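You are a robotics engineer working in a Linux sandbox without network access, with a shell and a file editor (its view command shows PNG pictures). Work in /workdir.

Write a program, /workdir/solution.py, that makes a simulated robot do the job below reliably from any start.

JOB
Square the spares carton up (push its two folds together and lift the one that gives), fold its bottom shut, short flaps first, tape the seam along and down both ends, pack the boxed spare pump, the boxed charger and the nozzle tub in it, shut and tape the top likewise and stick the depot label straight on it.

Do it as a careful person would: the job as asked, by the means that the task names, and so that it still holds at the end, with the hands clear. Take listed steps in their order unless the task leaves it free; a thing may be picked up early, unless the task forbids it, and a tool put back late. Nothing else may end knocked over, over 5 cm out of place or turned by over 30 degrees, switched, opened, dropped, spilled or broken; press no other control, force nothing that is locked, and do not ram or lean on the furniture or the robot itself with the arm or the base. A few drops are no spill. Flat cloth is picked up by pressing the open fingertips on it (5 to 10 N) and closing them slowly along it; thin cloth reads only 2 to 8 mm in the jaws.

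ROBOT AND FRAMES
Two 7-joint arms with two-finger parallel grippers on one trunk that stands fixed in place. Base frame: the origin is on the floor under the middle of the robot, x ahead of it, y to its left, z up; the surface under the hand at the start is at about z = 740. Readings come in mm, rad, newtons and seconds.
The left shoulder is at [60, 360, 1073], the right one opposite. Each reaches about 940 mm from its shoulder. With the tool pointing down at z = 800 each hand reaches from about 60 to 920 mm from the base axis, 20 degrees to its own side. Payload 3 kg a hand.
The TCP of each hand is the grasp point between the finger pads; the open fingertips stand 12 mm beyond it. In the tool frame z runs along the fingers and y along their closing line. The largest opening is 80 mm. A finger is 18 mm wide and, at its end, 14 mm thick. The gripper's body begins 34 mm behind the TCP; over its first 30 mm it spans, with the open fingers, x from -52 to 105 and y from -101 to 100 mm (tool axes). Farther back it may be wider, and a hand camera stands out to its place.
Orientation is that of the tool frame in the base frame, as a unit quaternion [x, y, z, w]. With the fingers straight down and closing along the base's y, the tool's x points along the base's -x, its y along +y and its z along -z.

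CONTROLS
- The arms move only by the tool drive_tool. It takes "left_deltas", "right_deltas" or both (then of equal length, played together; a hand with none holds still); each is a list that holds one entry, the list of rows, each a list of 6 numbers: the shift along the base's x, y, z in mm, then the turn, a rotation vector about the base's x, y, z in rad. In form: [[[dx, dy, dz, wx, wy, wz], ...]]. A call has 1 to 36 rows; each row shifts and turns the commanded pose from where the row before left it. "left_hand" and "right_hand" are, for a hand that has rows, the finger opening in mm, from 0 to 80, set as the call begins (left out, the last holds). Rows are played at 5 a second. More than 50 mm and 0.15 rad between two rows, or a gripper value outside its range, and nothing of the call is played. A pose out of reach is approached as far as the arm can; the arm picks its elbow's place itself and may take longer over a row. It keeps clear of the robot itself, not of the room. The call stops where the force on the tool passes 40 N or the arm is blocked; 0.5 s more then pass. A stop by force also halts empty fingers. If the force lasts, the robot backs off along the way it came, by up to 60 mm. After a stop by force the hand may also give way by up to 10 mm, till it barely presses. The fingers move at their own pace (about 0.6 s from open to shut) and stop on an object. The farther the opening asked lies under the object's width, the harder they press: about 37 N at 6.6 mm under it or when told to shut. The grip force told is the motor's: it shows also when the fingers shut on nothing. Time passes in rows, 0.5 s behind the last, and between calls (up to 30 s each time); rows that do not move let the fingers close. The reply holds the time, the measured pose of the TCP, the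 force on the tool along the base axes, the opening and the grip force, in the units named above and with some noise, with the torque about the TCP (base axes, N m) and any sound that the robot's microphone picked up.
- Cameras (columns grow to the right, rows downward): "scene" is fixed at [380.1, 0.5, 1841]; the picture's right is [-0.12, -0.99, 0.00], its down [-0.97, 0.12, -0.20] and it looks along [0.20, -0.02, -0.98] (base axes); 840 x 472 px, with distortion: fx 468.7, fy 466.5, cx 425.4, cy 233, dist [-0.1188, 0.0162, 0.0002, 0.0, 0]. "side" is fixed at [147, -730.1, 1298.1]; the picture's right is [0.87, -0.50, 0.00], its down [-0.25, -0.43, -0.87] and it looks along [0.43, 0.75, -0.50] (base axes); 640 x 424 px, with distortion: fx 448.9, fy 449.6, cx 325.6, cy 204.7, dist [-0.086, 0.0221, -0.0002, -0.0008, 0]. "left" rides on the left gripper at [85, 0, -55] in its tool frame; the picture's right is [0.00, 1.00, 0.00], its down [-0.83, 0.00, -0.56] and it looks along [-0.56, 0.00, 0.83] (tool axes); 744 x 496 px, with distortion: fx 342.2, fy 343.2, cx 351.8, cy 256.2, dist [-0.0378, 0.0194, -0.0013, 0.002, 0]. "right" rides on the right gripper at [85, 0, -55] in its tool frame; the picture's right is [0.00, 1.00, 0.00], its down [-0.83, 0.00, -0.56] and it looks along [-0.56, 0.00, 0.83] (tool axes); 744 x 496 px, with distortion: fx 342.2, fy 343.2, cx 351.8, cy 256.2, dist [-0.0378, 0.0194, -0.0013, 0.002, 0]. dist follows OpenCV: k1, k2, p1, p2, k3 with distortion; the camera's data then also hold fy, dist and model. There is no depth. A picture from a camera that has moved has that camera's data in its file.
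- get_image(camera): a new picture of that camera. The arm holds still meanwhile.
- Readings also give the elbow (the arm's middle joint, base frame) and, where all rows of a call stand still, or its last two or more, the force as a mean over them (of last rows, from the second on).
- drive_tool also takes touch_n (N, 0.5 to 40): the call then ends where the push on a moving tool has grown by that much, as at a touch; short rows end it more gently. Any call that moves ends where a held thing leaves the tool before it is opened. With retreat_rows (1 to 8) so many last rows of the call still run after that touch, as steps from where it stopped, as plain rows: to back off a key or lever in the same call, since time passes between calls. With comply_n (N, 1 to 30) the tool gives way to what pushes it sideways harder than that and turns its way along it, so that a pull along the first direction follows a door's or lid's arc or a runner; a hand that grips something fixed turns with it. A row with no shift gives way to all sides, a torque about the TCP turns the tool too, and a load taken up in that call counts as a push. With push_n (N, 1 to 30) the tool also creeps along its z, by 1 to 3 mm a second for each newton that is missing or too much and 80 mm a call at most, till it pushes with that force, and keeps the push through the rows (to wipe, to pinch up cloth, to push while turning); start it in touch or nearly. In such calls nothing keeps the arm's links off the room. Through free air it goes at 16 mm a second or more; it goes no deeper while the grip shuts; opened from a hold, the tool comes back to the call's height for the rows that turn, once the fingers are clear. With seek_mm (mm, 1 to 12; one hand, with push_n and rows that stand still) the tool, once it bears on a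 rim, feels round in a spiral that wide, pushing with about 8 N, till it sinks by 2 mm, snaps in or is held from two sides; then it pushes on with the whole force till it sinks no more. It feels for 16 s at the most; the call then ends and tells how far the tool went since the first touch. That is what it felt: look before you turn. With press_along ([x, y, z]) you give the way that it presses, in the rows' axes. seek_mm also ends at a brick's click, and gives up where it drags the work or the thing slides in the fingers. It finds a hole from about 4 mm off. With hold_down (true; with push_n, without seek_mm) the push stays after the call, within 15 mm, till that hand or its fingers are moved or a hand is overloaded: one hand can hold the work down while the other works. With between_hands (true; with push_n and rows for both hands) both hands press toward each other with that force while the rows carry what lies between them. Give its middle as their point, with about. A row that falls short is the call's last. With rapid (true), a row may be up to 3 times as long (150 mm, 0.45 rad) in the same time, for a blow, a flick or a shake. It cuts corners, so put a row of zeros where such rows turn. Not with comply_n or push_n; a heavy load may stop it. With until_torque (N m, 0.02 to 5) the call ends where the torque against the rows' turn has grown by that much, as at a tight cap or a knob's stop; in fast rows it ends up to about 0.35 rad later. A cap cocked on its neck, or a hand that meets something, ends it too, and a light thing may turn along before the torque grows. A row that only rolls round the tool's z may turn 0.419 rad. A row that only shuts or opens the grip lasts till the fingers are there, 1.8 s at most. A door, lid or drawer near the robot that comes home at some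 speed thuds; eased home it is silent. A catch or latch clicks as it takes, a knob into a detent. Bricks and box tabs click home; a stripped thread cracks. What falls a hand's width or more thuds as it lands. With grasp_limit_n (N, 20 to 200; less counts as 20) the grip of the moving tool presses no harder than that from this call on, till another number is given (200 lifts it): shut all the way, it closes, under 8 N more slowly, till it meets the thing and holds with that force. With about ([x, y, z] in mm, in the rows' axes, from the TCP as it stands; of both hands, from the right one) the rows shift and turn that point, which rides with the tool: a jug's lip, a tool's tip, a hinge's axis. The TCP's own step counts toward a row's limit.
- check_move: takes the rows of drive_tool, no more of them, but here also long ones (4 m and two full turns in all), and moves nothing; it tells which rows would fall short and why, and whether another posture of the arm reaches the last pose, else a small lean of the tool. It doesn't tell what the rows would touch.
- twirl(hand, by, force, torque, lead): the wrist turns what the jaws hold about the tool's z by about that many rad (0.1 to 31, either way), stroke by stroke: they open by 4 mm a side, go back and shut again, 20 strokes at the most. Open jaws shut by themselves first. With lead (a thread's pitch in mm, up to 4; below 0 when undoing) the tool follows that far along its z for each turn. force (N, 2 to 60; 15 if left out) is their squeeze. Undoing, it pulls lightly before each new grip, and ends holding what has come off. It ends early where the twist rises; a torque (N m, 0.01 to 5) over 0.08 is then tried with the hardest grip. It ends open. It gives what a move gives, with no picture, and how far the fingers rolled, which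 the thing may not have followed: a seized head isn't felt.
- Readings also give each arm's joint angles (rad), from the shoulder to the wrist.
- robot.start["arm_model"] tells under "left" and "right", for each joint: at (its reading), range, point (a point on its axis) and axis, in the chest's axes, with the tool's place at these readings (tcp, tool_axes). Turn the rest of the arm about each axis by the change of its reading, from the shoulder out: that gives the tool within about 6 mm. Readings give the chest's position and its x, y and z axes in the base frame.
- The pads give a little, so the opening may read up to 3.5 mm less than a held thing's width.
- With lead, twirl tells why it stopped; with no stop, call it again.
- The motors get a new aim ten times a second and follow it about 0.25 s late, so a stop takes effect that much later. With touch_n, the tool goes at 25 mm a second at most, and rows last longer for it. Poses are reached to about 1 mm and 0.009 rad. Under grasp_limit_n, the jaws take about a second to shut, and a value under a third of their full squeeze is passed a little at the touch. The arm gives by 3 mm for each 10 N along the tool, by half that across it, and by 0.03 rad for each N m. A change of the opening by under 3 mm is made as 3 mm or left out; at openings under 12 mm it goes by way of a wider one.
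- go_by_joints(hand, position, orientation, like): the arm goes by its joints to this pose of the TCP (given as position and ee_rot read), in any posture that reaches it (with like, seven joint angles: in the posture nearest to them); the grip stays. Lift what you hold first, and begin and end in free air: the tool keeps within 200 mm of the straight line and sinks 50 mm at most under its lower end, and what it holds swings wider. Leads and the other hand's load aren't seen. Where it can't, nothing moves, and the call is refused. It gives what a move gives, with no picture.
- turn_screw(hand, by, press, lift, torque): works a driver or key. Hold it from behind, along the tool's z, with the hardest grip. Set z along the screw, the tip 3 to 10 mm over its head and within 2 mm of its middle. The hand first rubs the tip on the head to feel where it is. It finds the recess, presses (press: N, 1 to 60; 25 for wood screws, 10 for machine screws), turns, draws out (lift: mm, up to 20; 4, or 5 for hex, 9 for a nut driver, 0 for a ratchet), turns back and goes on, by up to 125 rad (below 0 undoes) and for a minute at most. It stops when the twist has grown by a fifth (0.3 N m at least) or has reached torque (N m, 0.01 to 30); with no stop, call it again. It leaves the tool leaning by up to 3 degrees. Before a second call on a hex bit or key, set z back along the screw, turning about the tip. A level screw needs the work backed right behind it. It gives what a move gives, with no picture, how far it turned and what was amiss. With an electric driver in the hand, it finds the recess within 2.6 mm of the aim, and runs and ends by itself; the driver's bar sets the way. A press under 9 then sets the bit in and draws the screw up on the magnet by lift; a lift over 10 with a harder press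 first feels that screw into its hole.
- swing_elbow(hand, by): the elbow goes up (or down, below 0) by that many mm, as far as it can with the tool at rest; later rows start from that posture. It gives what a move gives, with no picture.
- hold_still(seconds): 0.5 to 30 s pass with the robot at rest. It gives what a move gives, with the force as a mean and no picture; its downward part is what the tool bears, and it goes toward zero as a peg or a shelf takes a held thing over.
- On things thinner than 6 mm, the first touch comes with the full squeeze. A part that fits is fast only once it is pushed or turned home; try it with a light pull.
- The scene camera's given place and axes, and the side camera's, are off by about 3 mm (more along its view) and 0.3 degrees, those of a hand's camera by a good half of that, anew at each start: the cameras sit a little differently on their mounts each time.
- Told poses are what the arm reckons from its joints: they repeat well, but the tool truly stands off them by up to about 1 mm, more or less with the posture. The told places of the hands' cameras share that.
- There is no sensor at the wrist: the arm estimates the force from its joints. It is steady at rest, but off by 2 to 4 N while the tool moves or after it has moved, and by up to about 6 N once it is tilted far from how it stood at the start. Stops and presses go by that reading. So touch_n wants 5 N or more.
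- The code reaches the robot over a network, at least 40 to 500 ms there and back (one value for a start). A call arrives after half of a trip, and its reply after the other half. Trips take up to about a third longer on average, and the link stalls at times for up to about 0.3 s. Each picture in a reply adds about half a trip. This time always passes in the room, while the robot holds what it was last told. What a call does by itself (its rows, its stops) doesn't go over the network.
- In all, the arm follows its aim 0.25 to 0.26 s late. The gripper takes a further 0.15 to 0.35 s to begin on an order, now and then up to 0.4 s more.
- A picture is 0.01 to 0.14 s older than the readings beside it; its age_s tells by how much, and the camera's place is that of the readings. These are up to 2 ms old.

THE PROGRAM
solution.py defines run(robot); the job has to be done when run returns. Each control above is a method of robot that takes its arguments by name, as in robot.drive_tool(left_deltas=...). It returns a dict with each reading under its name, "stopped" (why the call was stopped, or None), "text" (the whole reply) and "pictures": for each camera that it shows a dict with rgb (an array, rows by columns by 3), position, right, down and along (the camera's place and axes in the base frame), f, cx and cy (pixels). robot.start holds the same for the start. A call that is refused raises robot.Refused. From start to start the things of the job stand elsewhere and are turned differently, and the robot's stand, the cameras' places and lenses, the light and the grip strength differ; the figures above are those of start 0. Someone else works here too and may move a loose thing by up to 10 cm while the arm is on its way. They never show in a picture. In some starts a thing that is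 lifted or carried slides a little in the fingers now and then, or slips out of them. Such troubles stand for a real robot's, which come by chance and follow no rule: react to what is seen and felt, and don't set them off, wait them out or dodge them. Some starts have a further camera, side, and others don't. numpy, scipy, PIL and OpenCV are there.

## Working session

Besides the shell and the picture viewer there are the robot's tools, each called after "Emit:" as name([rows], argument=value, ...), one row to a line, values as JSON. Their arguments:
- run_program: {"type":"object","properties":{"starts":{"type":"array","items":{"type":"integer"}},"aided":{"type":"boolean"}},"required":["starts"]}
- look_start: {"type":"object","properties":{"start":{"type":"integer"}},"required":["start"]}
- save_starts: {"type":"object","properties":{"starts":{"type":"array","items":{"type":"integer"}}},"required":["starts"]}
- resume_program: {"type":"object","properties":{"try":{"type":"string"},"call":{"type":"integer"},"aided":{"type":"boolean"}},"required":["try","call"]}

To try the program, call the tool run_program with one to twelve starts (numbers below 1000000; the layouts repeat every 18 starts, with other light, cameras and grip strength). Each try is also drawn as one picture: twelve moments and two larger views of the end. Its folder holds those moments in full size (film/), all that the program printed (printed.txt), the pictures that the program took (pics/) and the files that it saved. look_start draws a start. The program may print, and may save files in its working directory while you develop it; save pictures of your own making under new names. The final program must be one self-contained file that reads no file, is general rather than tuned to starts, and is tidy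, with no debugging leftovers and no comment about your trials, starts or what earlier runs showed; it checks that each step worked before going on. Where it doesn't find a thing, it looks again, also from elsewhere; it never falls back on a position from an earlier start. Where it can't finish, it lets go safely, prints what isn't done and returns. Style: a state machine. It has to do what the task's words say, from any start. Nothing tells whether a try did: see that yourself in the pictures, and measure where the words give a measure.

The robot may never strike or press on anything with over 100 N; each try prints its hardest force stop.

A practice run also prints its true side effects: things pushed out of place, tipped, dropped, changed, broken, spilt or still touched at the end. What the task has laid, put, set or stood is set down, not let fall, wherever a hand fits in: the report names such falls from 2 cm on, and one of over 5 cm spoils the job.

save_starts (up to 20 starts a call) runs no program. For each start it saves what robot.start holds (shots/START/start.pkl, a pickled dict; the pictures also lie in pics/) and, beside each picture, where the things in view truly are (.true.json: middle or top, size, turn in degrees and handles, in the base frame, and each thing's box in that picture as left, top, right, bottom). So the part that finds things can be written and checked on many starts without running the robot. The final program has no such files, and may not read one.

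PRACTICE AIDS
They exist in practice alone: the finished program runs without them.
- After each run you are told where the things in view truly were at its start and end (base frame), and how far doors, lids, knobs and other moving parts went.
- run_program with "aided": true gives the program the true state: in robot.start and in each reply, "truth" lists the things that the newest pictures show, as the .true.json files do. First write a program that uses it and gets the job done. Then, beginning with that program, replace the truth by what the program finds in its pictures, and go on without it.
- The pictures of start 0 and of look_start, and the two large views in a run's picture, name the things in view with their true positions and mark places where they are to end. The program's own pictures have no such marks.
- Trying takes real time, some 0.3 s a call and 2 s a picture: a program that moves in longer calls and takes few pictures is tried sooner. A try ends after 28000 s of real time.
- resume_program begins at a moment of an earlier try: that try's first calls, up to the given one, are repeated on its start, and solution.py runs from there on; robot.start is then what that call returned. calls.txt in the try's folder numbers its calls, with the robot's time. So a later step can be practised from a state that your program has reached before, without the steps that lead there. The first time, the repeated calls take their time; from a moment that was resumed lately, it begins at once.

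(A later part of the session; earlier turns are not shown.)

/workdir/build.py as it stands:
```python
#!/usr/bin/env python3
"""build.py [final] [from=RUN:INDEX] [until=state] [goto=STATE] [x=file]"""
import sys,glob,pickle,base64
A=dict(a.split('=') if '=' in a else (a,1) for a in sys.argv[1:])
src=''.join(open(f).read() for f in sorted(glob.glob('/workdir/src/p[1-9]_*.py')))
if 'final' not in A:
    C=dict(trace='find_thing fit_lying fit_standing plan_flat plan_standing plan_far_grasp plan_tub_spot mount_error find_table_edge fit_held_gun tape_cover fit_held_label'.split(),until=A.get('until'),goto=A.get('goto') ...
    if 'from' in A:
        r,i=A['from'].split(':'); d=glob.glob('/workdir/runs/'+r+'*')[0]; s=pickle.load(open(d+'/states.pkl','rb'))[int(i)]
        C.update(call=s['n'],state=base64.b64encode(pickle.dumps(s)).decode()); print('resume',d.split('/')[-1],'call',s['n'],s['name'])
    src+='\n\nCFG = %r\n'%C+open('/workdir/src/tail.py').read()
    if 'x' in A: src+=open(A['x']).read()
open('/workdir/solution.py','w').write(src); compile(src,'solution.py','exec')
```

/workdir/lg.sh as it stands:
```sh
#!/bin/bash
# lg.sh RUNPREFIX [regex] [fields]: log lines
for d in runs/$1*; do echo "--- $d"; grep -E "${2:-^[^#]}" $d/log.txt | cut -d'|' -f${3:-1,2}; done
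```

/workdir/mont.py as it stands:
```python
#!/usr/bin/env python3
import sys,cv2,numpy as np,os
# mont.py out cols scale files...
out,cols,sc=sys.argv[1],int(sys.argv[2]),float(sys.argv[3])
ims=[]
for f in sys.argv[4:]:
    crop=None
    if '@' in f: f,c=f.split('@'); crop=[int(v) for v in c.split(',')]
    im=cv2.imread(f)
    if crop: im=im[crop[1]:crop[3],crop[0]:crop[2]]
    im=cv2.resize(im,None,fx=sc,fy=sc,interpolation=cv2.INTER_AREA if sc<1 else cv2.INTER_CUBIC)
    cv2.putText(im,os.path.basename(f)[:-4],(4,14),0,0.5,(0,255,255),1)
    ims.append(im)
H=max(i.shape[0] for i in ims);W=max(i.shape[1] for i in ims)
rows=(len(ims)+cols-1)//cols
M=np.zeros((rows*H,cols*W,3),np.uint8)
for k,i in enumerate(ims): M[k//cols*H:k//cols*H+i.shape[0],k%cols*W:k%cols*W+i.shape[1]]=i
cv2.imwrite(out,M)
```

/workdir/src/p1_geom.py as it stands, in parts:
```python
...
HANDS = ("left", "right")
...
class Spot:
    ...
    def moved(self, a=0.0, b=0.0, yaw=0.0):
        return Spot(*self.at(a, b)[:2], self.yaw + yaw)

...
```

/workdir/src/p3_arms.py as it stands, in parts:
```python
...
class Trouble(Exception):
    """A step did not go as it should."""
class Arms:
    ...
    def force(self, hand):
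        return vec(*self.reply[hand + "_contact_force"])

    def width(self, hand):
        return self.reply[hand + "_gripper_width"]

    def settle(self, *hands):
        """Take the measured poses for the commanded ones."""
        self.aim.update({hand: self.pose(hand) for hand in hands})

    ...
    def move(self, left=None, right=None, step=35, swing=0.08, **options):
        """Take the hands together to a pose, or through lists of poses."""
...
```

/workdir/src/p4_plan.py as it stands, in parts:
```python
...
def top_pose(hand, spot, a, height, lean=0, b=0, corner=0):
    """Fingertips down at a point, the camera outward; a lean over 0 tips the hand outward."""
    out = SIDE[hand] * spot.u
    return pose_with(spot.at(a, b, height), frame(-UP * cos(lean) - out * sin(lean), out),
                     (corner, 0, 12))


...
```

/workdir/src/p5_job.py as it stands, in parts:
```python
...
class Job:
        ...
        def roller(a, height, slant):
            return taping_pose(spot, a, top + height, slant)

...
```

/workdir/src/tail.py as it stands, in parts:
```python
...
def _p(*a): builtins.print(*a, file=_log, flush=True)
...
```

```bash
cd /workdir; ./lg.sh 051_start16 . 1,4 | sed -n '/take_gun call/,$p' | cut -c1-230;  ./lg.sh 051_start32 . 1,2,4 | sed -n '/take_gun call/,$p' | sed -E 's/(pump|charger|tub|label)\([^)]*\) y-?[0-9]+ t[0-9]+//g' | cut -c1-260
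```

```text
== 6 take_gun call 72 grip 0.2
#73 193s approach:5 L(540,129,1122) f(2,0,-1) w80.0 R(645,-474,1066) f(0,1,-1) w80.0 | pump(620,175,763) y-1 t0 charger(563,286,759) y-125 t0 tub(803,-146,759) y87 t0 label(767,147,815) y-79 t0 gun(691,-466,769) y-12 t0
#74 195s approach:5 L(540,129,1122) f(2,0,0) w80.0 R(645,-474,887) f(-2,1,0) w80.0 | pump(620,175,763) y-1 t0 charger(563,286,759) y-125 t0 tub(803,-146,759) y87 t0 label(767,147,815) y-79 t0 gun(691,-466,769) y-12 t0
  > find_thing gun S(691.7,-466.9,-11.6) ('(691,-466,769)', -12.0) 0.1s
#76 198s take_gun:9 L(540,129,1122) f(3,0,0) w80.0 R(645,-473,816) f(-2,-2,2) w50.1 | pump(620,175,763) y-1 t0 charger(563,286,759) y-125 t0 tub(803,-146,759) y87 t0 label(767,147,815) y-79 t0 gun(691,-466,769) y-12 t0
#77 200s take_gun:10 L(540,129,1122) f(3,0,-1) w80.0 R(646,-474,766) f(0,1,0) w50.1 | pump(620,175,763) y-1 t0 charger(563,286,759) y-125 t0 tub(803,-146,759) y87 t0 label(767,147,815) y-79 t0 gun(691,-466,769) y-12 t0
#78 201s take_gun:11 L(540,129,1122) f(3,0,-1) w80.0 R(645,-473,766) f(-2,2,0) w22.0 | pump(620,175,763) y-1 t0 charger(563,286,759) y-125 t0 tub(803,-146,759) y87 t0 label(767,147,815) y-79 t0 gun(691,-466,769) y-12 t0
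#79 202s take_gun:11 L(540,129,1122) f(3,0,-1) w80.0 R(646,-474,765) f(0,1,0) w22.0 | pump(620,175,763) y-1 t0 charger(563,286,759) y-125 t0 tub(803,-146,759) y87 t0 label(767,147,815) y-79 t0 gun(691,-466,769) y-12 t0
#80 204s take_gun:13 L(540,129,1122) f(3,0,-1) w80.0 R(646,-474,786) f(-1,1,-5) w22.0 | pump(620,175,763) y-1 t0 charger(563,286,759) y-125 t0 tub(803,-146,759) y87 t0 label(767,147,815) y-79 t0 gun(691,-466,789) y-12 t0
#81 208s take_gun:14 L(540,128,1122) f(3,0,0) w80.0 R(645,-474,1066) f(-1,0,-6) w22.0 | pump(620,175,763) y-1 t0 charger(563,286,759) y-125 t0 tub(803,-146,759) y87 t0 label(767,147,815) y-79 t0 gun(690,-466,1070) y-12 t0
#82 213s take_gun:15 L(539,128,1122) f(3,-1,1) w80.0 R(585,-355,1184) f(-2,1,0) w0.0 heard: thud | pump(620,175,763) y-1 t0 charger(563,286,759) y-125 t0 tub(803,-146,759) y87 t0 label(767,147,815) y-79 t0 gun(475,-425,768) y87 t1
!STOP stopped (right hand): the held thing left the tool; the commanded pose is now the measured one
!TROUBLE take_gun stopped (right hand): the held thing left the tool; the commanded pose is now the measured one
!END stopped (right hand): the held thing left the tool; the commanded pose is now the measured one
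== 6 take_gun call 68 grip 0.2
#69 173s approach:5 L(520,28,1121) f(0,3,0) w79.6 R(549,-630,1066) f(0,0,0) w80.0 | C(436,-230,876) y-90 t90 bbf=43 fbf=51 lbf=88 lw=89 rbf=87 |     gun(589,-606,769) y10 t0
#70 175s approach:5 L(519,28,1121) f(0,2,1) w79.6 R(549,-631,886) f(0,-1,1) w80.0 | C(436,-230,876) y-90 t90 bbf=43 fbf=51 lbf=88 lw=89 rbf=87 |     gun(589,-606,769) y10 t0
  > find_thing gun S(590.6,-607.2,10.4) ('(589,-606,769)', 10.0) 0.1s
#72 177s take_gun:9 L(520,28,1121) f(0,2,1) w79.6 R(550,-631,816) f(0,0,2) w50.0 | C(436,-230,876) y-90 t90 bbf=43 fbf=51 lbf=88 lw=89 rbf=87 |     gun(589,-606,769) y10 t0
#73 179s take_gun:10 L(520,28,1121) f(1,2,0) w79.6 R(550,-630,767) f(0,0,2) w50.0 | C(436,-230,876) y-90 t90 bbf=43 fbf=51 lbf=88 lw=89 rbf=87 |     gun(589,-606,769) y10 t0
#74 180s take_gun:11 L(520,28,1121) f(1,2,0) w79.6 R(550,-631,767) f(0,0,5) w22.0 | C(436,-230,876) y-90 t90 bbf=43 fbf=51 lbf=88 lw=89 rbf=87 |     gun(589,-606,769) y10 t0
#75 182s take_gun:11 L(520,28,1121) f(1,2,0) w79.6 R(550,-631,766) f(0,1,3) w22.0 | C(436,-230,876) y-90 t90 bbf=43 fbf=51 lbf=88 lw=89 rbf=87 |     gun(588,-606,769) y10 t0
#76 183s take_gun:13 L(520,28,1121) f(1,2,0) w79.6 R(550,-631,786) f(0,0,-3) w22.0 | C(436,-230,876) y-90 t90 bbf=43 fbf=51 lbf=88 lw=89 rbf=87 |     gun(589,-606,789) y10 t0
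#77 187s take_gun:14 L(520,28,1121) f(0,2,0) w79.6 R(550,-631,1066) f(0,0,-3) w22.0 | C(436,-230,876) y-90 t90 bbf=43 fbf=51 lbf=88 lw=89 rbf=87 |     gun(589,-606,1070) y10 t1
#78 192s take_gun:15 L(520,28,1121) f(2,3,0) w79.6 R(526,-417,1174) f(1,-2,-4) w22.0 | C(436,-230,876) y-90 t90 bbf=43 fbf=51 lbf=88 lw=89 rbf=87 |     gun(523,-445,1138) y-92 t90
== 7 tape call 78 grip 20.5
#81 201s tape:11 L(523,-77,1078) f(1,0,-1) w79.6 R(526,-417,1174) f(0,-1,-5) w22.0 | C(436,-230,876) y-90 t90 bbf=43 fbf=51 lbf=88 lw=89 rbf=87 |     gun(523,-445,1138) y-92 t90
#82 204s tape:11 L(524,-142,1014) f(2,0,1) w79.6 R(526,-417,1174) f(1,-1,-5) w22.0 | C(436,-230,876) y-90 t90 bbf=43 fbf=51 lbf=88 lw=89 rbf=87 |     gun(523,-445,1138) y-92 t90
#83 206s tape:12 L(524,-143,943) f(1,0,11) w78.4 R(526,-417,1174) f(1,-1,-5) w22.0 | C(435,-230,876) y-90 t90 bbf=87 fbf=88 lbf=89 lw=89 rbf=89 |     gun(523,-445,1138) y-92 t90
#84 210s tape:13 L(524,-142,942) f(2,-2,9) w78.4 R(526,-501,1015) f(1,-2,-4) w22.0 | C(435,-230,876) y-90 t90 bbf=88 fbf=89 lbf=89 lw=89 rbf=89 |     gun(523,-494,970) y90 t90
#85 211s press_roller:3 L(524,-142,942) f(2,-1,10) w78.4 R(526,-501,1015) f(1,-2,-4) w22.0 | C(435,-230,876) y-90 t90 bbf=88 fbf=89 lbf=89 lw=89 rbf=89 |     gun(523,-493,970) y90 t90
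#86 212s press_roller:7 L(524,-142,942) f(2,-1,10) w78.4 R(526,-498,1015) f(2,-2,-4) w22.0 | C(435,-230,876) y-90 t90 bbf=88 fbf=89 lbf=89 lw=89 rbf=89 |     gun(523,-491,970) y90 t90
#87 214s press_roller:7 L(524,-142,942) f(2,-1,10) w78.4 R(526,-496,1015) f(1,-2,-4) w22.0 | C(435,-230,876) y-90 t90 bbf=88 fbf=89 lbf=89 lw=89 rbf=89 |     gun(523,-489,970) y90 t90
#88 215s press_roller:7 L(524,-142,942) f(2,-1,10) w78.4 R(526,-494,1015) f(1,-2,-4) w22.0 | C(435,-230,876) y-90 t90 bbf=88 fbf=89 lbf=89 lw=89 rbf=89 |     gun(523,-486,970) y90 t90
#89 217s press_roller:7 L(524,-142,942) f(2,-1,10) w78.4 R(526,-492,1015) f(2,-3,-5) w22.0 | C(435,-230,876) y-90 t90 bbf=88 fbf=89 lbf=89 lw=89 rbf=89 |     gun(523,-484,970) y90 t90
#90 218s press_roller:7 L(524,-142,942) f(1,0,10) w78.4 R(526,-490,1015) f(2,-5,-4) w22.0 | C(435,-230,877) y-90 t90 bbf=88 fbf=89 lbf=89 lw=89 rbf=89 |     gun(523,-483,970) y90 t90
#91 220s press_roller:7 L(524,-142,942) f(1,1,11) w78.4 R(526,-487,1015) f(1,-5,-3) w22.0 | C(435,-229,877) y-90 t90 bbf=89 fbf=89 lbf=89 lw=89 rbf=89 |     gun(523,-481,969) y90 t90
#92 221s press_roller:7 L(524,-142,942) f(1,1,11) w78.4 R(526,-485,1015) f(2,-6,-3) w22.4 | C(435,-229,877) y-90 t90 bbf=89 fbf=89 lbf=89 lw=89 rbf=89 |     gun(523,-479,970) y90 t90
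#93 222s press_roller:7 L(524,-142,942) f(1,1,11) w78.4 R(526,-483,1015) f(2,-6,-4) w22.4 | C(435,-229,877) y-90 t90 bbf=89 fbf=89 lbf=89 lw=89 rbf=89 |     gun(523,-478,969) y90 t90
#94 224s press_roller:7 L(524,-142,942) f(1,1,10) w78.4 R(526,-480,1015) f(1,-6,-4) w22.8 | C(435,-229,877) y-90 t90 bbf=89 fbf=89 lbf=89 lw=89 rbf=89 |     gun(523,-476,968) y90 t90
#95 225s press_roller:7 L(524,-142,942) f(1,1,10) w78.4 R(526,-478,1015) f(1,-6,-4) w23.2 | C(435,-229,877) y-90 t90 bbf=89 fbf=89 lbf=89 lw=89 rbf=89 |     gun(524,-475,969) y91 t90
#96 227s press_roller:7 L(524,-142,942) f(1,1,10) w78.4 R(526,-474,1015) f(2,-7,-5) w24.0 | C(435,-230,877) y-90 t90 bbf=89 fbf=89 lbf=89 lw=89 rbf=89 |     gun(523,-472,968) y91 t90
#97 228s press_roller:7 L(524,-142,942) f(1,1,10) w78.4 R(527,-473,1015) f(2,-8,-4) w24.0 | C(435,-230,876) y-90 t90 bbf=89 fbf=89 lbf=89 lw=89 rbf=89 |     gun(524,-471,968) y91 t90
#98 230s press_roller:7 L(524,-142,942) f(1,1,10) w78.4 R(527,-470,1015) f(1,-6,-4) w24.4 | C(435,-230,876) y-90 t90 bbf=89 fbf=89 lbf=89 lw=89 rbf=89 |     gun(524,-469,968) y92 t90
#99 231s press_roller:7 L(524,-142,942) f(1,1,10) w78.4 R(526,-468,1015) f(2,-6,-4) w24.8 | C(435,-230,876) y-90 t90 bbf=89 fbf=89 lbf=89 lw=89 rbf=89 |     gun(523,-467,968) y92 t90
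#100 233s tape:17 L(524,-142,942) f(2,1,10) w78.4 R(526,-468,1042) f(1,-5,-4) w24.8 heard: rip | C(435,-230,877) y-90 t90 bbf=89 fbf=89 lbf=89 lw=89 rbf=89 |     gun(523,-467,994) y92 t90
#101 238s tape:18 L(524,-142,942) f(1,1,9) w78.4 R(526,-420,1093) f(1,-3,-5) w24.8 heard: rip | C(435,-230,877) y-90 t90 bbf=89 fbf=89 lbf=89 lw=89 rbf=89 |     gun(523,-432,1047) y103 t89
#102 242s tape:19 L(524,-142,942) f(2,1,9) w78.4 R(526,-371,1122) f(0,-4,-1) w24.4 heard: rip, rip | C(435,-230,876) y-90 t90 bbf=89 fbf=89 lbf=89 lw=89 rbf=89 |     gun(523,-394,1080) y-101 t88
#103 245s tape:21 L(524,-142,942) f(2,0,9) w78.8 R(526,-301,1124) f(1,-8,3) w31.2 | C(434,-230,876) y-90 t90 bbf=90 fbf=89 lbf=89 lw=89 rbf=89 |     gun(523,-338,1089) y-96 t85
#104 250s tape:22 L(522,211,1193) f(2,-1,1) w79.6 R(526,-301,1124) f(0,-7,5) w31.2 | C(434,-230,876) y-90 t90 bbf=90 fbf=89 lbf=89 lw=89 rbf=89 |     gun(523,-338,1089) y-96 t85
#105 258s tape:23 L(522,211,1193) f(1,0,-1) w79.6 R(526,21,1058) f(0,-3,-1) w22.4 heard: rip, rip, rip, rip, rip | C(434,-230,876) y-90 t90 bbf=90 fbf=89 lbf=89 lw=89 rbf=89 |     gun(522,-26,1053) y-92 t89
#106 259s tape:23 L(522,211,1193) f(1,0,-1) w79.6 R(526,34,1046) f(1,-4,-1) w22.4 | C(434,-230,876) y-90 t90 bbf=90 fbf=89 lbf=89 lw=89 rbf=89 |     gun(522,-14,1044) y-92 t89
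#107 265s tape:27 L(546,-263,1109) f(1,2,-1) w79.6 R(526,33,1046) f(1,-4,-2) w22.4 | C(434,-230,876) y-90 t90 bbf=90 fbf=89 lbf=89 lw=89 rbf=89 |     gun(522,-14,1044) y-92 t89
!TROUBLE tape the left hand fell short by 150 mm
!END the left hand fell short by 150 mm
```

```bash
cd /workdir; ./lg.sh 051_start32 '^#10[3-7]' 1,3 | cut -c1-230; ls runs/051_start32/film runs/051_start32/pics | tr '\n' ' '; python3 mont.py tmp/m.png 2 1 runs/051_start32/film/{09,10,11}* runs/051_start16/film/11*; sed -n 1,60p kin.py
```

```text
--- runs/051_start32
#103 245s tape:21 L(524,-142,942) f(2,0,9) w78.8 R(526,-301,1124) f(1,-8,3) w31.2 | q [0.56, 0.5, 0.27, 1.78, 0.01, 0.74, -0.78] [1.19, -1.09, -1.07, 2.78, -2.36, 0.84, -1.52] 
#104 250s tape:22 L(522,211,1193) f(2,-1,1) w79.6 R(526,-301,1124) f(0,-7,5) w31.2 | q [0.2, -0.26, 0.05, 2.06, 0.16, 1.32, -1.35] [1.19, -1.09, -1.07, 2.78, -2.36, 0.83, -1.52] 
#105 258s tape:23 L(522,211,1193) f(1,0,-1) w79.6 R(526,21,1058) f(0,-3,-1) w22.4 heard: rip, rip, rip, rip, rip | q [0.2, -0.26, 0.05, 2.06, 0.16, 1.32, -1.35] [1.9, 0.27, -0.99, 2.22, -1.61, 1.03, -1.8] 
#106 259s tape:23 L(522,211,1193) f(1,0,-1) w79.6 R(526,34,1046) f(1,-4,-1) w22.4 | q [0.2, -0.26, 0.05, 2.06, 0.16, 1.32, -1.35] [1.87, 0.35, -0.96, 2.18, -1.57, 1.02, -1.87] 
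#107 265s tape:27 L(546,-263,1109) f(1,2,-1) w79.6 R(526,33,1046) f(1,-4,-2) w22.4 | q [0.79, 0.92, 0.27, 0.6, -0.14, 1.52, -0.63] [1.87, 0.35, -0.96, 2.18, -1.57, 1.02, -1.87] 
runs/051_start32/film: 00_0s.png 01_25s.png 02_36s.png 03_58s.png 04_80s.png 05_101s.png 06_116s.png 07_143s.png 08_170s.png 09_204s.png 10_227s.png 11_265s.png  runs/051_start32/pics: 000_left.json 000_left.png 000_right.json 000_right.png 000_scene.json 000_scene.png 000_side.json 000_side.png 004_left.json 004_left.png 005_right.json 005_right.png 008_left.json 008_left.png 009_right.json 009_right.png 017_left.json 017_left.png 018_right.json 018_right.png 020_left.json 020_left.png 022_right.json 022_right.png 031_left.json 031_left.png 032_right.json 032_right.png 047_left.json 047_left.png 048_right.json 048_right.png 066_left.json 066_left.png 067_right.json 067_right.png 089_left.json 089_left.png 090_right.json 090_right.png 093_right.json 093_right.png 103_left.json 103_left.png 104_right.json 104_right.png import pickle,numpy as np
from scipy.spatial.transform import Rotation as Rot
np.set_printoptions(precision=2, suppress=True, linewidth=200)
S=pickle.load(open('/workdir/shots/16/start.pkl','rb'))
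M={h:{k:np.array(v,float) for k,v in m.items()} for h,m in S['arm_model'].items() if h in('left','right')}; C=np.array(S['chest position'])
def rod(a,t):
    K=np.array([[0,-a[2],a[1]],[a[2],0,-a[0]],[-a[1],a[0],0]]); return np.eye(3)+np.sin(t)*K+(1-np.cos(t))*K@K
def fk(h,q):
    m=M[h]; R=np.eye(3); t=C.copy(); P=[];A=[]
    for i in range(7):
        a=m['axis'][i]/np.linalg.norm(m['axis'][i]); p=m['point'][i]
        P.append(R@p+t); A.append(R@a)
        r=rod(a,q[i]-m['at'][i]); t=t+R@(p-r@p); R=R@r
    return R@m['tcp']+t, R@m['tool_axes'].T, np.array(P), np.array(A)
def ik(h,p,R,q,it=60):
    q=np.array(q,float); lo,hi=M[h]['range'].T
    for k in range(it):
        t,r,P,A=fk(h,q)
        e=np.r_[p-t,300*Rot.from_matrix(R@r.T).as_rotvec()]
        n=np.linalg.norm(e)
        if n<0.3: break
        J=np.r_[np.cross(A,t-P).T,300*A.T]
        if n>100: e=e*100/n
        free=np.ones(7,bool)
        for _ in range(3):
            Jf=J*free; dq=Jf.T@np.linalg.solve(Jf@Jf.T+100*np.eye(6),e)
            bad=((q<=lo+1e-6)&(dq<0))|((q>=hi-1e-6)&(dq>0))
            if not bad.any(): break
            free&=~bad
        q=np.clip(q+dq,lo,hi)
    return q,n
def margin(h,q):
    lo,hi=M[h]['range'].T; return np.minimum(q-lo,hi-q)
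def sols(h,p,R,n=25,seed=0):
    rng=np.random.default_rng(seed); out=[]
    for k in range(n):
        q0=M[h]['at']+rng.normal(0,1,7)*[0.7,0.4,0.7,0.3,1,0.5,1.3]*(k>0)
        q,e=ik(h,np.asarray(p,float),R,np.clip(q0,*M[h]['range'].T))
        if e<1: out.append((margin(h,q).min(),q,fk(h,q)[2][3]))
    return sorted(out,key=lambda a:-a[0])
```

View /workdir/tmp/m.png

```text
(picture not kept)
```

```bash
cd /workdir; for r in 029 030 031 032 033 034 035 036 037 038; do echo "== $r"; tail -n 14 runs/${r}_*/solution.py | cut -c1-200; done 2>/dev/null | head -170
```

```text
== 029
        print(x.n,t,'F',x.force('right'),'w',x.last['right_gripper_width'],'L',x.force('left'),'e',x.pos('right')-x.cmd['right'][0],clear(x,ex),snd(x)); x.ang()
    x.go(right=(p+UP*250,None),step=15)
    joints(x,'right',W(200,-20,160),[0.0,0,0,2.6,-2.1,0.8,-1.0]); rep('w0'); jn(x); x.pic('side');print(x.T['red tape gun'])
    x.go(left=[end('left',100,0,110),end('left',100,0,70),end('left',100,0,-6)],step=15,ang=0.08); rep('hold')
    x.go(right=W(160,-50,160),ang=0.06); rep('w1'); jn(x); x.pic('side','left'); print(x.T['red tape gun'])
    for t in (140,135,132,129):
        x.go(right=W(t,-50,160),step=3); rep(t)
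    still(x,2); rep('still')
    for z in (-40,-25,-10):
        x.go(right=W(129,z,160),step=5); rep(z)
    x.pic('side')
    x.go(right=[W(121+8*cs(a),8*sn(a),160) for a in (0,30,60,90)],step=3); rep('edge')
    x.go(right=W(80,7,160),step=6); rep(80); x.pic('side')
    x.go(right=W(0,7,165),step=10); rep(0); jn(x); x.pic('side','left')
== 030
    x.cmd['right']=W(0,7,165)
    x.go(left=[end('left',100,0,30),end('left',200,0,60)],step=15); rep('let go')
    R=framex(unit(V(-0.5,-1,-0.35)),UP)
    x.look('left',P(-122,0,-20),300,R); jn(x)
    x.go(right=W(-60,7,150),step=10,ang=0.05); rep(-60); jn(x)
    x.go(right=W(-118,7,130),step=10,ang=0.05); rep(-118); jn(x); x.pic('left')
    x.go(right=W(-118,7,115),step=10,ang=0.05); rep(-118); jn(x)
    x.go(right=[W(-122-12*sn(a),12*cs(a)-2,115) for a in (30,60,90)],step=3); rep('edge'); x.pic('left')
    for z in (-15,-30,-50):
        x.go(right=W(-133,z,115),step=5); rep(z)
    x.pic('left','side')
    for a in (125,135,145,155):
        x.go(right=W(-135,-50,a),ang=0.05); rep(a)
    x.pic('left')
== 031
    R=framex(unit(V(-0.35,-1,-0.1)),UP)
    x.go(left=(V(720,400,1010),R),ang=0.06); jn(x)
    x.go(right=W(-118,7,115),step=10,ang=0.05); rep(-118); jn(x); print(x.T['red tape gun'])
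    for a in (0,30,60,90):
        x.go(right=W(-122-10*sn(a),10*cs(a)-2,115),step=3); rep(('edge',a))
    for z in (-10,-20,-30,-40,-50):
        x.go(right=W(-132,z,115),step=5); rep(z)
    x.pic('left','side'); print(x.T['red tape gun'])
    for a in (125,135,145):
        x.go(right=W(-133,-50,a),ang=0.05); rep(a)
    x.pic('left')
    for t in (145,160,200):
        x.go(right=W(-t,-50,145),step=10); rep(t)
    x.go(right=W(-150,100,165),step=20,ang=0.06); rep(t); x.pic('left')
== 032
    S={'left':-1,'right':1}; g=17
    def end(h,a,b,z,e=-9): return at(P(S[h]*a,b,z),framex(-S[h]*u*cs(g)-UP*sn(g),UP),(e,0,12))
    def W(t,z,a):
        G=gun(-u,a); return (P(t,0,z)+G@(h-ro),G@T)
    def rep(t):
        print(x.n,t,'F',x.force('right'),'w',x.last['right_gripper_width'],'L',x.force('left'),'e',x.pos('right')-x.cmd['right'][0],clear(x,ex),snd(x),[(t['centre'],t['yaw'],t['tilt']) for n,t in x.T.
    x.cmd['right']=W(160,-50,160)
    A=185
    x.go(right=W(160,-60,A),ang=0.05); rep('w'); jn(x); x.pic('side'); print(x.T['red tape gun'])
    for t in (138,135,133,131,128):
        x.go(right=[W(145,-60,A),W(t,-60,A)],step=5); still(x,0.5); rep((t,'low'))
        x.go(right=W(t,-20,A),step=5); rep((t,'high')); x.pic('side')
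        x.go(right=W(145,-20,A),step=10)
    x.go(right=W(145,30,A),step=10); rep('up'); x.pic('side')
== 033
        G=gun(-u,a); return (P(t,0,z)+G@(h-ro),G@T)
    def rep(t):
        print(x.n,t,'F',x.force('right'),'w',x.last['right_gripper_width'],'L',x.force('left'),'e',x.pos('right')-x.cmd['right'][0],clear(x,ex),snd(x),[(t['centre'],t['yaw'],t['tilt']) for n,t in x.T.
    A=185
    x.cmd['right']=W(145,30,A)
    x.go(right=W(175,-50,A),left=end('left',100,0,80),step=15)
    g=50
    x.go(left=end('left',10,0,80),step=15,ang=0.08)
    x.go(left=end('left',10,0,-10),step=10); rep('hold')
    for t in (128,122,116,110):
        x.go(right=[W(140,-50,A),W(t,-50,A)],step=5); still(x,0.5); rep((t,'low'))
        x.go(right=W(t,-15,A),step=5); rep((t,'high')); x.pic('side')
        x.go(right=W(140,-15,A),step=10)
    x.go(right=W(145,30,A),step=10); rep('up'); x.pic('side')
== 034
    x.go(left=(P(50,0,30),RL),step=20); rep('over3'); jn(x)
    x.go(left=(P(50,0,2),RL),step=4); rep('press'); jn(x); x.pic('side')
    for a in (0,30,60,90):
        x.go(right=W(-122-11*sn(a),11*cs(a)-2,115),step=3); rep(('edge',a))
    for t,z in ((133,-10),(133,-20),(131,-30),(129,-40),(126,-50),(123,-60)):
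        x.go(right=W(-t,z,115),step=5); still(x); rep((t,z))
    x.pic('side'); print(x.T['red tape gun'])
    for a in (125,135,145):
        x.go(right=W(-130,-60,a),ang=0.05); rep(a)
    for t in (145,160,175,190,205):
        x.go(right=W(-t,-60,135),step=10); rep(t)
    x.go(left=[(P(50,20,200),RL),(V(600,50,1250),RL),(V(620,300,1250),RL)],step=20); rep('back')
    x.go(right=W(-150,100,165),step=20,ang=0.06)
    x.go(left=(V(650,250,1010),framex(unit(V(-0.35,-1,-0.1)),UP)),ang=0.06); x.pic('left')
== 035
    x.go(left=(P(50,0,30),RL),step=20); rep('over3'); jn(x)
    x.go(left=(P(50,0,2),RL),step=4); rep('press'); jn(x); x.pic('side')
    for a in (0,30,60,90):
        x.go(right=W(-122-11*sn(a),11*cs(a)-2,115),step=3); rep(('edge',a))
    for t,z in ((133,-10),(133,-20),(131,-30),(129,-40),(126,-50),(123,-60)):
        x.go(right=W(-t,z,115),step=5); still(x); rep((t,z))
    x.pic('side'); print(x.T['red tape gun'])
    for a in (125,135,145):
        x.go(right=W(-130,-60,a),ang=0.05); rep(a)
    for t in (145,160,175,190):
        x.go(right=W(-t,-60,135),step=10); rep(t)
    x.go(left=[(P(50,20,170),RL),(V(600,50,1230),RL),(V(580,350,1230),RL)],step=20); rep('back')
    x.go(right=W(-100,100,165),step=20,ang=0.06)
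    x.go(left=(V(600,300,1010),framex(unit(V(-0.2,-1,-0.1)),UP)),ang=0.06); x.pic('left')
== 036
    x.go(right=W(-128,8,115),step=4); rep('edge')
    x.go(right=[W(-142,8,115),W(-144,-8,115)],step=6); rep('round')
    x.go(right=W(-125,-8,115),step=2,touch_n=6); still(x); rep('touch')
    t=-(x.pos('right')-W(0,-8,115)[0])@u; print(t)
    for z in (-20,-35,-50,-60):
        x.go(right=W(-t,z,115),step=5); still(x); rep((t,z))
    print(x.T['red tape gun'])
    for a in (125,135,140):
        x.go(right=W(-t,-60,a),ang=0.05); rep(a)
    for t in (150,165,180,195):
        x.go(right=W(-t,-60,130),step=10); rep(t)
    x.go(left=[(P(50,20,170),RL),(V(600,50,1230),RL),(V(580,350,1230),RL)],step=20); rep('back')
    x.go(right=[W(-195,40,130),W(-100,100,165)],step=20,ang=0.06)
    x.go(left=(V(600,250,1010),framex(unit(V(-0.2,-1,-0.1)),UP)),ang=0.06); x.pic('left')
== 037
    t=-(x.pos('right')-W(0,-8,115)[0])@u; print(t)
    x.go(left=(P(50,0,-2),RL)); rep('press'); t=round(float(t)-1,1)
    for z in (-20,-35,-50,-60):
        x.go(right=W(-t,z,115),step=5); still(x); rep((t,z))
    print(x.T['red tape gun'])
    for a in (125,135,140):
        x.go(right=W(-t-1,-60,a),ang=0.05); rep(a)
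    x.go(right=W(-195,-60,125),step=10); rep(t)
    x.go(left=[(P(50,20,170),RL),(V(600,50,1230),RL),(V(580,350,1230),RL)],step=20); rep('back')
    x.go(right=[W(-195,40,130),W(-100,100,165)],step=20,ang=0.06)
    x.go(left=(V(600,250,1010),framex(unit(V(-0.2,-1,-0.1)),UP)),ang=0.06); x.pic('left')
    x.go(right=W(180,100,160),step=20,ang=0.06)
    joints(x,'right',(p+UP*300,G@T),[0,0.17,-0.19,2.25,0.06,0.43,0]); jn(x)
    x.go(right=(p+UP*30,G@T),step=25); x.go(right=(p,G@T),step=6); x.grip('right',50); x.by(right=UP*200); x.pic('side','scene'); print(x.T['red tape gun']); parts(x)
== 038
    x.go(right=[(None,None)]*6,push_n=8,press_along=list(u)); rep(('push',tt()))
    for k in range(3):
        x.by(right=-UP*15,step=3,push_n=8,press_along=list(u)); rep(('down',tt())); print(x.pos('right')-W(0,0,118)[0])
    still(x,1); rep(('still',tt())); t=tt()
    print(x.T['red tape gun'])
    for a in (128,135,140):
        x.go(right=W(-t-1,-60,a),ang=0.05); rep(a)
    x.go(right=W(-195,-60,125),step=10); rep(t); x.cmd['right']=(x.pos('right'),x.rot('right'))
    x.go(left=[(P(50,20,170),RL),(V(600,50,1230),RL),(V(580,350,1230),RL)],step=20); rep('back')
    x.go(right=[W(-195,40,130),W(-100,100,165)],step=20,ang=0.06)
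    x.go(left=(V(600,250,1010),framex(unit(V(-0.2,-1,-0.1)),UP)),ang=0.06); x.pic('left')
    x.go(right=W(180,100,160),step=20,ang=0.06)
    joints(x,'right',(p+UP*300,G@T),[0,0.17,-0.19,2.25,0.06,0.43,0]); jn(x)
    x.go(right=(p+UP*30,G@T),step=25); x.go(right=(p,G@T),step=6); x.grip('right',50); x.by(right=UP*200)
```

```bash
cd /workdir; cat >> src/tail.py <<'E'
def chk(arms, hand, path):
    rows = []; a = arms.aim[hand]
    for b in path:
        rows.append(np.r_[b[0] - a[0], Rotation.from_matrix(b[1] @ a[1].T).as_rotvec()].tolist()); a = b
    return arms.robot.check_move(**{hand + "_deltas": [rows]})["text"][:260].replace("\n", " ")
E
cat > src/x_a.py <<'E'

def experiment(job):
    arms, spot, top = job.arms, job.carton, job.rim + 3
    arms.settle(*HANDS)
    _p(arms.reply["right_elbow"], arms.reply["left_elbow"])
    for a, b, lean in [(45,0,8),(20,0,8),(0,0,8),(-20,0,0),(0,0,0),(20,0,0),(20,-30,8),(20,30,8),(-30,0,-10)]:
        path = [top_pose("left", spot, *w) for w in ((-400, top+250, 8, 45), (-150, top+240, 8, 60), (a, top+160, lean, 20), (a, top+80, lean, b), (a, top-5, lean, b))]
        _p(a, b, lean, chk(arms, "left", path))
E
./build.py from=051_start32:7 x=src/x_a.py
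```

```text
resume 051_start32 call 78 tape
```

Emit:
resume_program(try="051_start32", call=106)

```text
start 32: the program ran to its end; ended at 261 s after 9 calls; force stops 0; side effects: sc gun is still touched; picture: runs/052_start32/film.png
truly, at the start (base frame, mm): spares carton middle [560.0, -165.0, 742.0], turned -90.0 degrees; boxed spare pump middle [515.0, 214.0, 763.0], turned 6.0 degrees; spares carton inside top [515.0, -165.0, 828.0], turned -90.0 degrees; boxed charger middle [455.0, 34.0, 759.0], turned 98.0 degrees; nozzle tub middle [796.0, -187.0, 759.0], turned -113.0 degrees; depot label middle [690.0, 85.0, 815.0], turned -90.0 degrees; spares carton back bottom flap middle [466.0, -335.0, 752.0], turned to 0.0 degrees (shut 90.0, open 0.0); spares carton back wall middle [560.0, -335.0, 752.0], turned to 178.0 degrees (shut 90.0, open 0.0); spares carton right bottom flap middle [470.0, -370.0, 745.0], turned to -0.0 degrees (shut 90.0, open 0.0); spares carton right wall middle [560.0, -370.0, 745.0], turned to 2.0 degrees (shut 90.0, open 0.0); spares carton back top flap middle [654.0, -335.0, 752.0], turned to 0.0 degrees (shut 90.0, open 0.0); spares carton right top flap middle [650.0, -370.0, 745.0], turned to -0.0 degrees (shut 90.0, open 0.0); spares carton front bottom flap middle [466.0, -165.0, 742.0], turned to 0.0 degrees (shut 90.0, open 0.0); spares carton left bottom flap middle [470.0, -130.0, 749.0], turned to 0.0 degrees (shut 90.0, open 0.0); spares carton left wall middle [560.0, -130.0, 749.0], turned to 2.0 degrees (shut 90.0, open 0.0); label feeder middle [716.0, 85.0, 777.0], turned -90.0 degrees
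truly, at the end (base frame, mm): spares carton middle [434.0, -230.0, 876.0], turned -90.0 degrees; boxed spare pump middle [515.0, 214.0, 763.0], turned 6.0 degrees; spares carton inside top [521.0, -230.0, 921.0], turned -90.0 degrees; boxed charger middle [455.0, 34.0, 759.0], turned 98.0 degrees; nozzle tub middle [796.0, -187.0, 759.0], turned -113.0 degrees; depot label middle [690.0, 85.0, 815.0], turned -90.0 degrees; red tape gun middle [522.0, -14.0, 1044.0], turned -92.0 degrees; spares carton left wall middle [522.0, -109.0, 876.0], turned to 89.7 degrees (shut 90.0, open 0.0); spares carton left bottom flap middle [521.0, -152.0, 923.0], turned to 89.9 degrees (shut 90.0, open 0.0); spares carton back bottom flap middle [564.0, -231.0, 927.0], turned to 90.2 degrees (shut 90.0, open 0.0); spares carton front bottom flap middle [477.0, -230.0, 927.0], turned to 89.8 degrees (shut 90.0, open 0.0); spares carton left top flap middle [522.0, -109.0, 787.0], turned to 0.0 degrees (shut 90.0, open 0.0); spares carton back wall middle [608.0, -231.0, 876.0], turned to 90.3 degrees (shut 90.0, open 0.0); label feeder middle [716.0, 85.0, 777.0], turned -90.0 degrees; spares carton right bottom flap middle [520.0, -309.0, 923.0], turned to 89.9 degrees (shut 90.0, open 0.0); spares carton back top flap middle [607.0, -231.0, 783.0], turned to 0.9 degrees (shut 90.0, open 0.0)
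truly, parts that move: spares carton back bottom flap turns from 90 (shut) to 0 (open) degrees: 0 at the start, -1.8 to 90.2 on the way, 90.2 at the end; spares carton back wall turns from 90 (shut) to 0 (open) degrees: 178 at the start, 49.4 to 178 on the way, 90.3 at the end; spares carton right bottom flap turns from 90 (shut) to 0 (open) degrees: -0 at the start, -0 to 100.7 on the way, 89.9 at the end; spares carton right wall turns from 90 (shut) to 0 (open) degrees: 2 at the start, 2 to 130.6 on the way, 89.7 at the end; spares carton back top flap turns from 90 (shut) to 0 (open) degrees: 0 at the start, -0.3 to 3.3 on the way, 0.9 at the end; spares carton right top flap turns from 90 (shut) to 0 (open) degrees: -0 at the start, -0 to -0 on the way, -0 at the end; spares carton front bottom flap turns from 90 (shut) to 0 (open) degrees: 0 at the start, 0 to 90 on the way, 89.8 at the end; spares carton left bottom flap turns from 90 (shut) to 0 (open) degrees: 0 at the start, 0 to 99.2 on the way, 89.9 at the end
```

```bash
cd /workdir; ./lg.sh 052 . 1,2
```

```text
--- runs/052_start32
[80.0, -193.1, 1352.9] [55.9, 356.0, 1400.1]
45 0 8 left hand would fall short: row 3 (row 3: the arm is stretched; short by 8.0 mm and 0.0 rad; no clear posture reaches the last pose from here)
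20 0 8 every row is in reach
0 0 8 every row is in reach
-20 0 0 every row is in reach
0 0 0 every row is in reach
20 0 0 left hand would fall short: row 3, 5 (row 3: the arm is stretched; short by 20.0 mm and 0.017 rad; no clear posture reaches the last pose from here; it does with the tool turned by [-0.192, -0.192, 0.0] rad about the base axes)
20 -30 8 every row is in reach
20 30 8 every row is in reach
-30 0 -10 left hand would fall short: row 3 (row 3: the arm is stretched; short by 8.0 mm and 0.017 rad; another posture of the arm reaches the last pose)
```

```bash
cd /workdir; cat > rp.py <<'E'
def rp(name, *pairs):
    import glob
    p = glob.glob('/workdir/src/' + name + '*')[0]; s = open(p).read()
    for a, b in zip(pairs[::2], pairs[1::2]):
        if isinstance(a, tuple):
            i = s.index(a[0]); j = s.index(a[1], i) if a[1] else len(s); s = s[:i] + b + s[j:]
        else:
            assert s.count(a) == 1, (s.count(a), a); s = s.replace(a, b)
    open(p, 'w').write(s)
E
python3 - <<'E'
from rp import rp
rp('p5', ('        crossing = [top_pose', '        arms.move(right=[roller(-128'), '''        crossing = [crossed_pose(spot, a, b, top + height) for a, b, height in (
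            (-400, 45, 250), (-150, 60, 240), (0, 20, 160), (0, 0, 20))]
        arms.move(left=crossing, step=25)
        arms.move(left=crossed_pose(spot, 0, 0, top - 11), step=5)
''',
'crossing[::-1] + [top_pose("left", spot, -520, top + 250, 8)]','crossing[::-1] + [crossed_pose(spot, -520, 0, top + 250)]',
('        rest = arms.force("right")\n','        raise Trouble("the roller does'), '''        rest, width = arms.force("right"), arms.width("right")
        for _ in range(18):
            a += 2.5 * way
            arms.move(right=[pose_at(a)] * 3)
            push = (rest - arms.force("right")) @ self.carton.u * way
            if push + 2.5 * (arms.width("right") - width) > 9:
                return a
''')
rp('p4','top_pose("left", spot, 50, rim + 100, lean=8)','crossed_pose(spot, 0, 20, rim + 163)',
'def pinch_pose','''def crossed_pose(spot, a, b, height):
    """The left hand reaching over the gun, turned so that its camera clears the roll."""
    return top_pose("left", spot.moved(a, b, 40), 0, height, lean=8, corner=9)


def pinch_pose''')
E
./build.py from=051_start32:7
```

```text
resume 051_start32 call 78 tape
```

Emit:
resume_program(try="051_start32", call=78, aided=true)

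```text
start 32: the program ran to its end; ended at 477 s after 128 calls; force stops 1, the hardest at 40 N; side effects: none; picture: runs/053_start32/film.png
truly, at the start (base frame, mm): spares carton middle [560.0, -165.0, 742.0], turned -90.0 degrees; boxed spare pump middle [515.0, 214.0, 763.0], turned 6.0 degrees; spares carton inside top [515.0, -165.0, 828.0], turned -90.0 degrees; boxed charger middle [455.0, 34.0, 759.0], turned 98.0 degrees; nozzle tub middle [796.0, -187.0, 759.0], turned -113.0 degrees; depot label middle [690.0, 85.0, 815.0], turned -90.0 degrees; spares carton back bottom flap middle [466.0, -335.0, 752.0], turned to 0.0 degrees (shut 90.0, open 0.0); spares carton back wall middle [560.0, -335.0, 752.0], turned to 178.0 degrees (shut 90.0, open 0.0); spares carton right bottom flap middle [470.0, -370.0, 745.0], turned to -0.0 degrees (shut 90.0, open 0.0); spares carton right wall middle [560.0, -370.0, 745.0], turned to 2.0 degrees (shut 90.0, open 0.0); spares carton back top flap middle [654.0, -335.0, 752.0], turned to 0.0 degrees (shut 90.0, open 0.0); spares carton right top flap middle [650.0, -370.0, 745.0], turned to -0.0 degrees (shut 90.0, open 0.0); spares carton front bottom flap middle [466.0, -165.0, 742.0], turned to 0.0 degrees (shut 90.0, open 0.0); spares carton left bottom flap middle [470.0, -130.0, 749.0], turned to 0.0 degrees (shut 90.0, open 0.0); spares carton left wall middle [560.0, -130.0, 749.0], turned to 2.0 degrees (shut 90.0, open 0.0); label feeder middle [716.0, 85.0, 777.0], turned -90.0 degrees
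truly, at the end (base frame, mm): spares carton middle [609.0, -174.0, 792.0], turned -90.0 degrees; boxed spare pump middle [538.0, -264.0, 770.0], turned -3.0 degrees; spares carton inside top [522.0, -173.0, 748.0], turned -90.0 degrees; boxed charger middle [543.0, -82.0, 766.0], turned 177.0 degrees; nozzle tub middle [796.0, -187.0, 759.0], turned -113.0 degrees; depot label middle [690.0, 85.0, 815.0], turned -90.0 degrees; leaflet middle [945.0, -250.0, 873.0], turned -91.0 degrees; spares carton front top flap middle [608.0, -174.0, 886.0], turned to 0.9 degrees (shut 90.0, open 0.0); spares carton front bottom flap middle [565.0, -173.0, 742.0], turned to 90.0 degrees (shut 90.0, open 0.0); label feeder middle [716.0, 85.0, 777.0], turned -90.0 degrees; spares carton right bottom flap middle [521.0, -252.0, 745.0], turned to 89.7 degrees (shut 90.0, open 0.0); spares carton left bottom flap middle [522.0, -95.0, 745.0], turned to 89.7 degrees (shut 90.0, open 0.0); spares carton right wall middle [521.0, -295.0, 792.0], turned to 89.8 degrees (shut 90.0, open 0.0); spares carton left wall middle [523.0, -51.0, 792.0], turned to 89.8 degrees (shut 90.0, open 0.0); spares carton right top flap middle [521.0, -296.0, 882.0], turned to -0.8 degrees (shut 90.0, open 0.0); spares carton back bottom flap middle [478.0, -173.0, 742.0], turned to 90.0 degrees (shut 90.0, open 0.0)
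truly, parts that move: spares carton back bottom flap turns from 90 (shut) to 0 (open) degrees: 0 at the start, -1.8 to 90.1 on the way, 90 at the end; spares carton back wall turns from 90 (shut) to 0 (open) degrees: 178 at the start, 49.4 to 178 on the way, 90.2 at the end; spares carton right bottom flap turns from 90 (shut) to 0 (open) degrees: -0 at the start, -0 to 100.7 on the way, 89.7 at the end; spares carton right wall turns from 90 (shut) to 0 (open) degrees: 2 at the start, 2 to 130.6 on the way, 89.8 at the end; spares carton back top flap turns from 90 (shut) to 0 (open) degrees: 0 at the start, -0.3 to 3.3 on the way, 0.6 at the end; spares carton right top flap turns from 90 (shut) to 0 (open) degrees: -0 at the start, -0.8 to -0 on the way, -0.8 at the end; spares carton front bottom flap turns from 90 (shut) to 0 (open) degrees: 0 at the start, 0 to 90 on the way, 90 at the end; spares carton left bottom flap turns from 90 (shut) to 0 (open) degrees: 0 at the start, 0 to 99.2 on the way, 89.7 at the end
```

```bash
cd /workdir; ./lg.sh 053
```

```text
--- runs/053_start32
== 0 tape call 78 grip 21.0
== 1 return_gun call 121 grip 20.8
== 2 check_tape call 127 grip 0.1
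  > fit_standing carton S(520.3,-231.6,-90.0) [89.3 90.  84.7] ('(434,-230,876)', -90.0) 0.2s
== 3 turn_over call 132 grip 0.0
  > plan_standing  S(520.0,-170.0,-90.0) 1.0s
  > fit_standing carton S(520.0,-171.1,-89.7) [-0.1  1.3  2.2] ('(607,-170,792)', -90.0) 0.2s
== 4 pack call 147 grip 0.1
  > find_thing pump S(514.0,213.7,6.0) ('(515,214,763)', 6.0) 0.9s
  > fit_standing carton S(521.2,-174.3,-90.4) [-0.6  1.2  1.7] ('(609,-174,792)', -90.0) 0.2s
== 5 pack call 174 grip 0.1
  > find_thing charger S(453.6,34.5,-82.0) ('(455,34,759)', 98.0) 0.7s
  > fit_standing carton S(520.9,-174.8,-90.4) [-1.   1.1  1.7] ('(609,-174,792)', -90.0) 0.2s
== 6 pack call 201 grip 0.1
  > find_thing tub S(795.4,-188.9,0.0) ('(796,-187,759)', -113.0) 0.0s
!STOP stopped in row 9 (right hand): the force on the tool passed its limit at 40 N (the readings are from after the stop); the commanded pose is now the me
!TROUBLE pack stopped in row 9 (right hand): the force on the tool passed its limit at 40 N (the readings are from after the stop); the commanded pose is now the me
!END stopped in row 9 (right hand): the force on the tool passed its limit at 40 N (the readings are from after the stop); the commanded pose is now the measured one
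```

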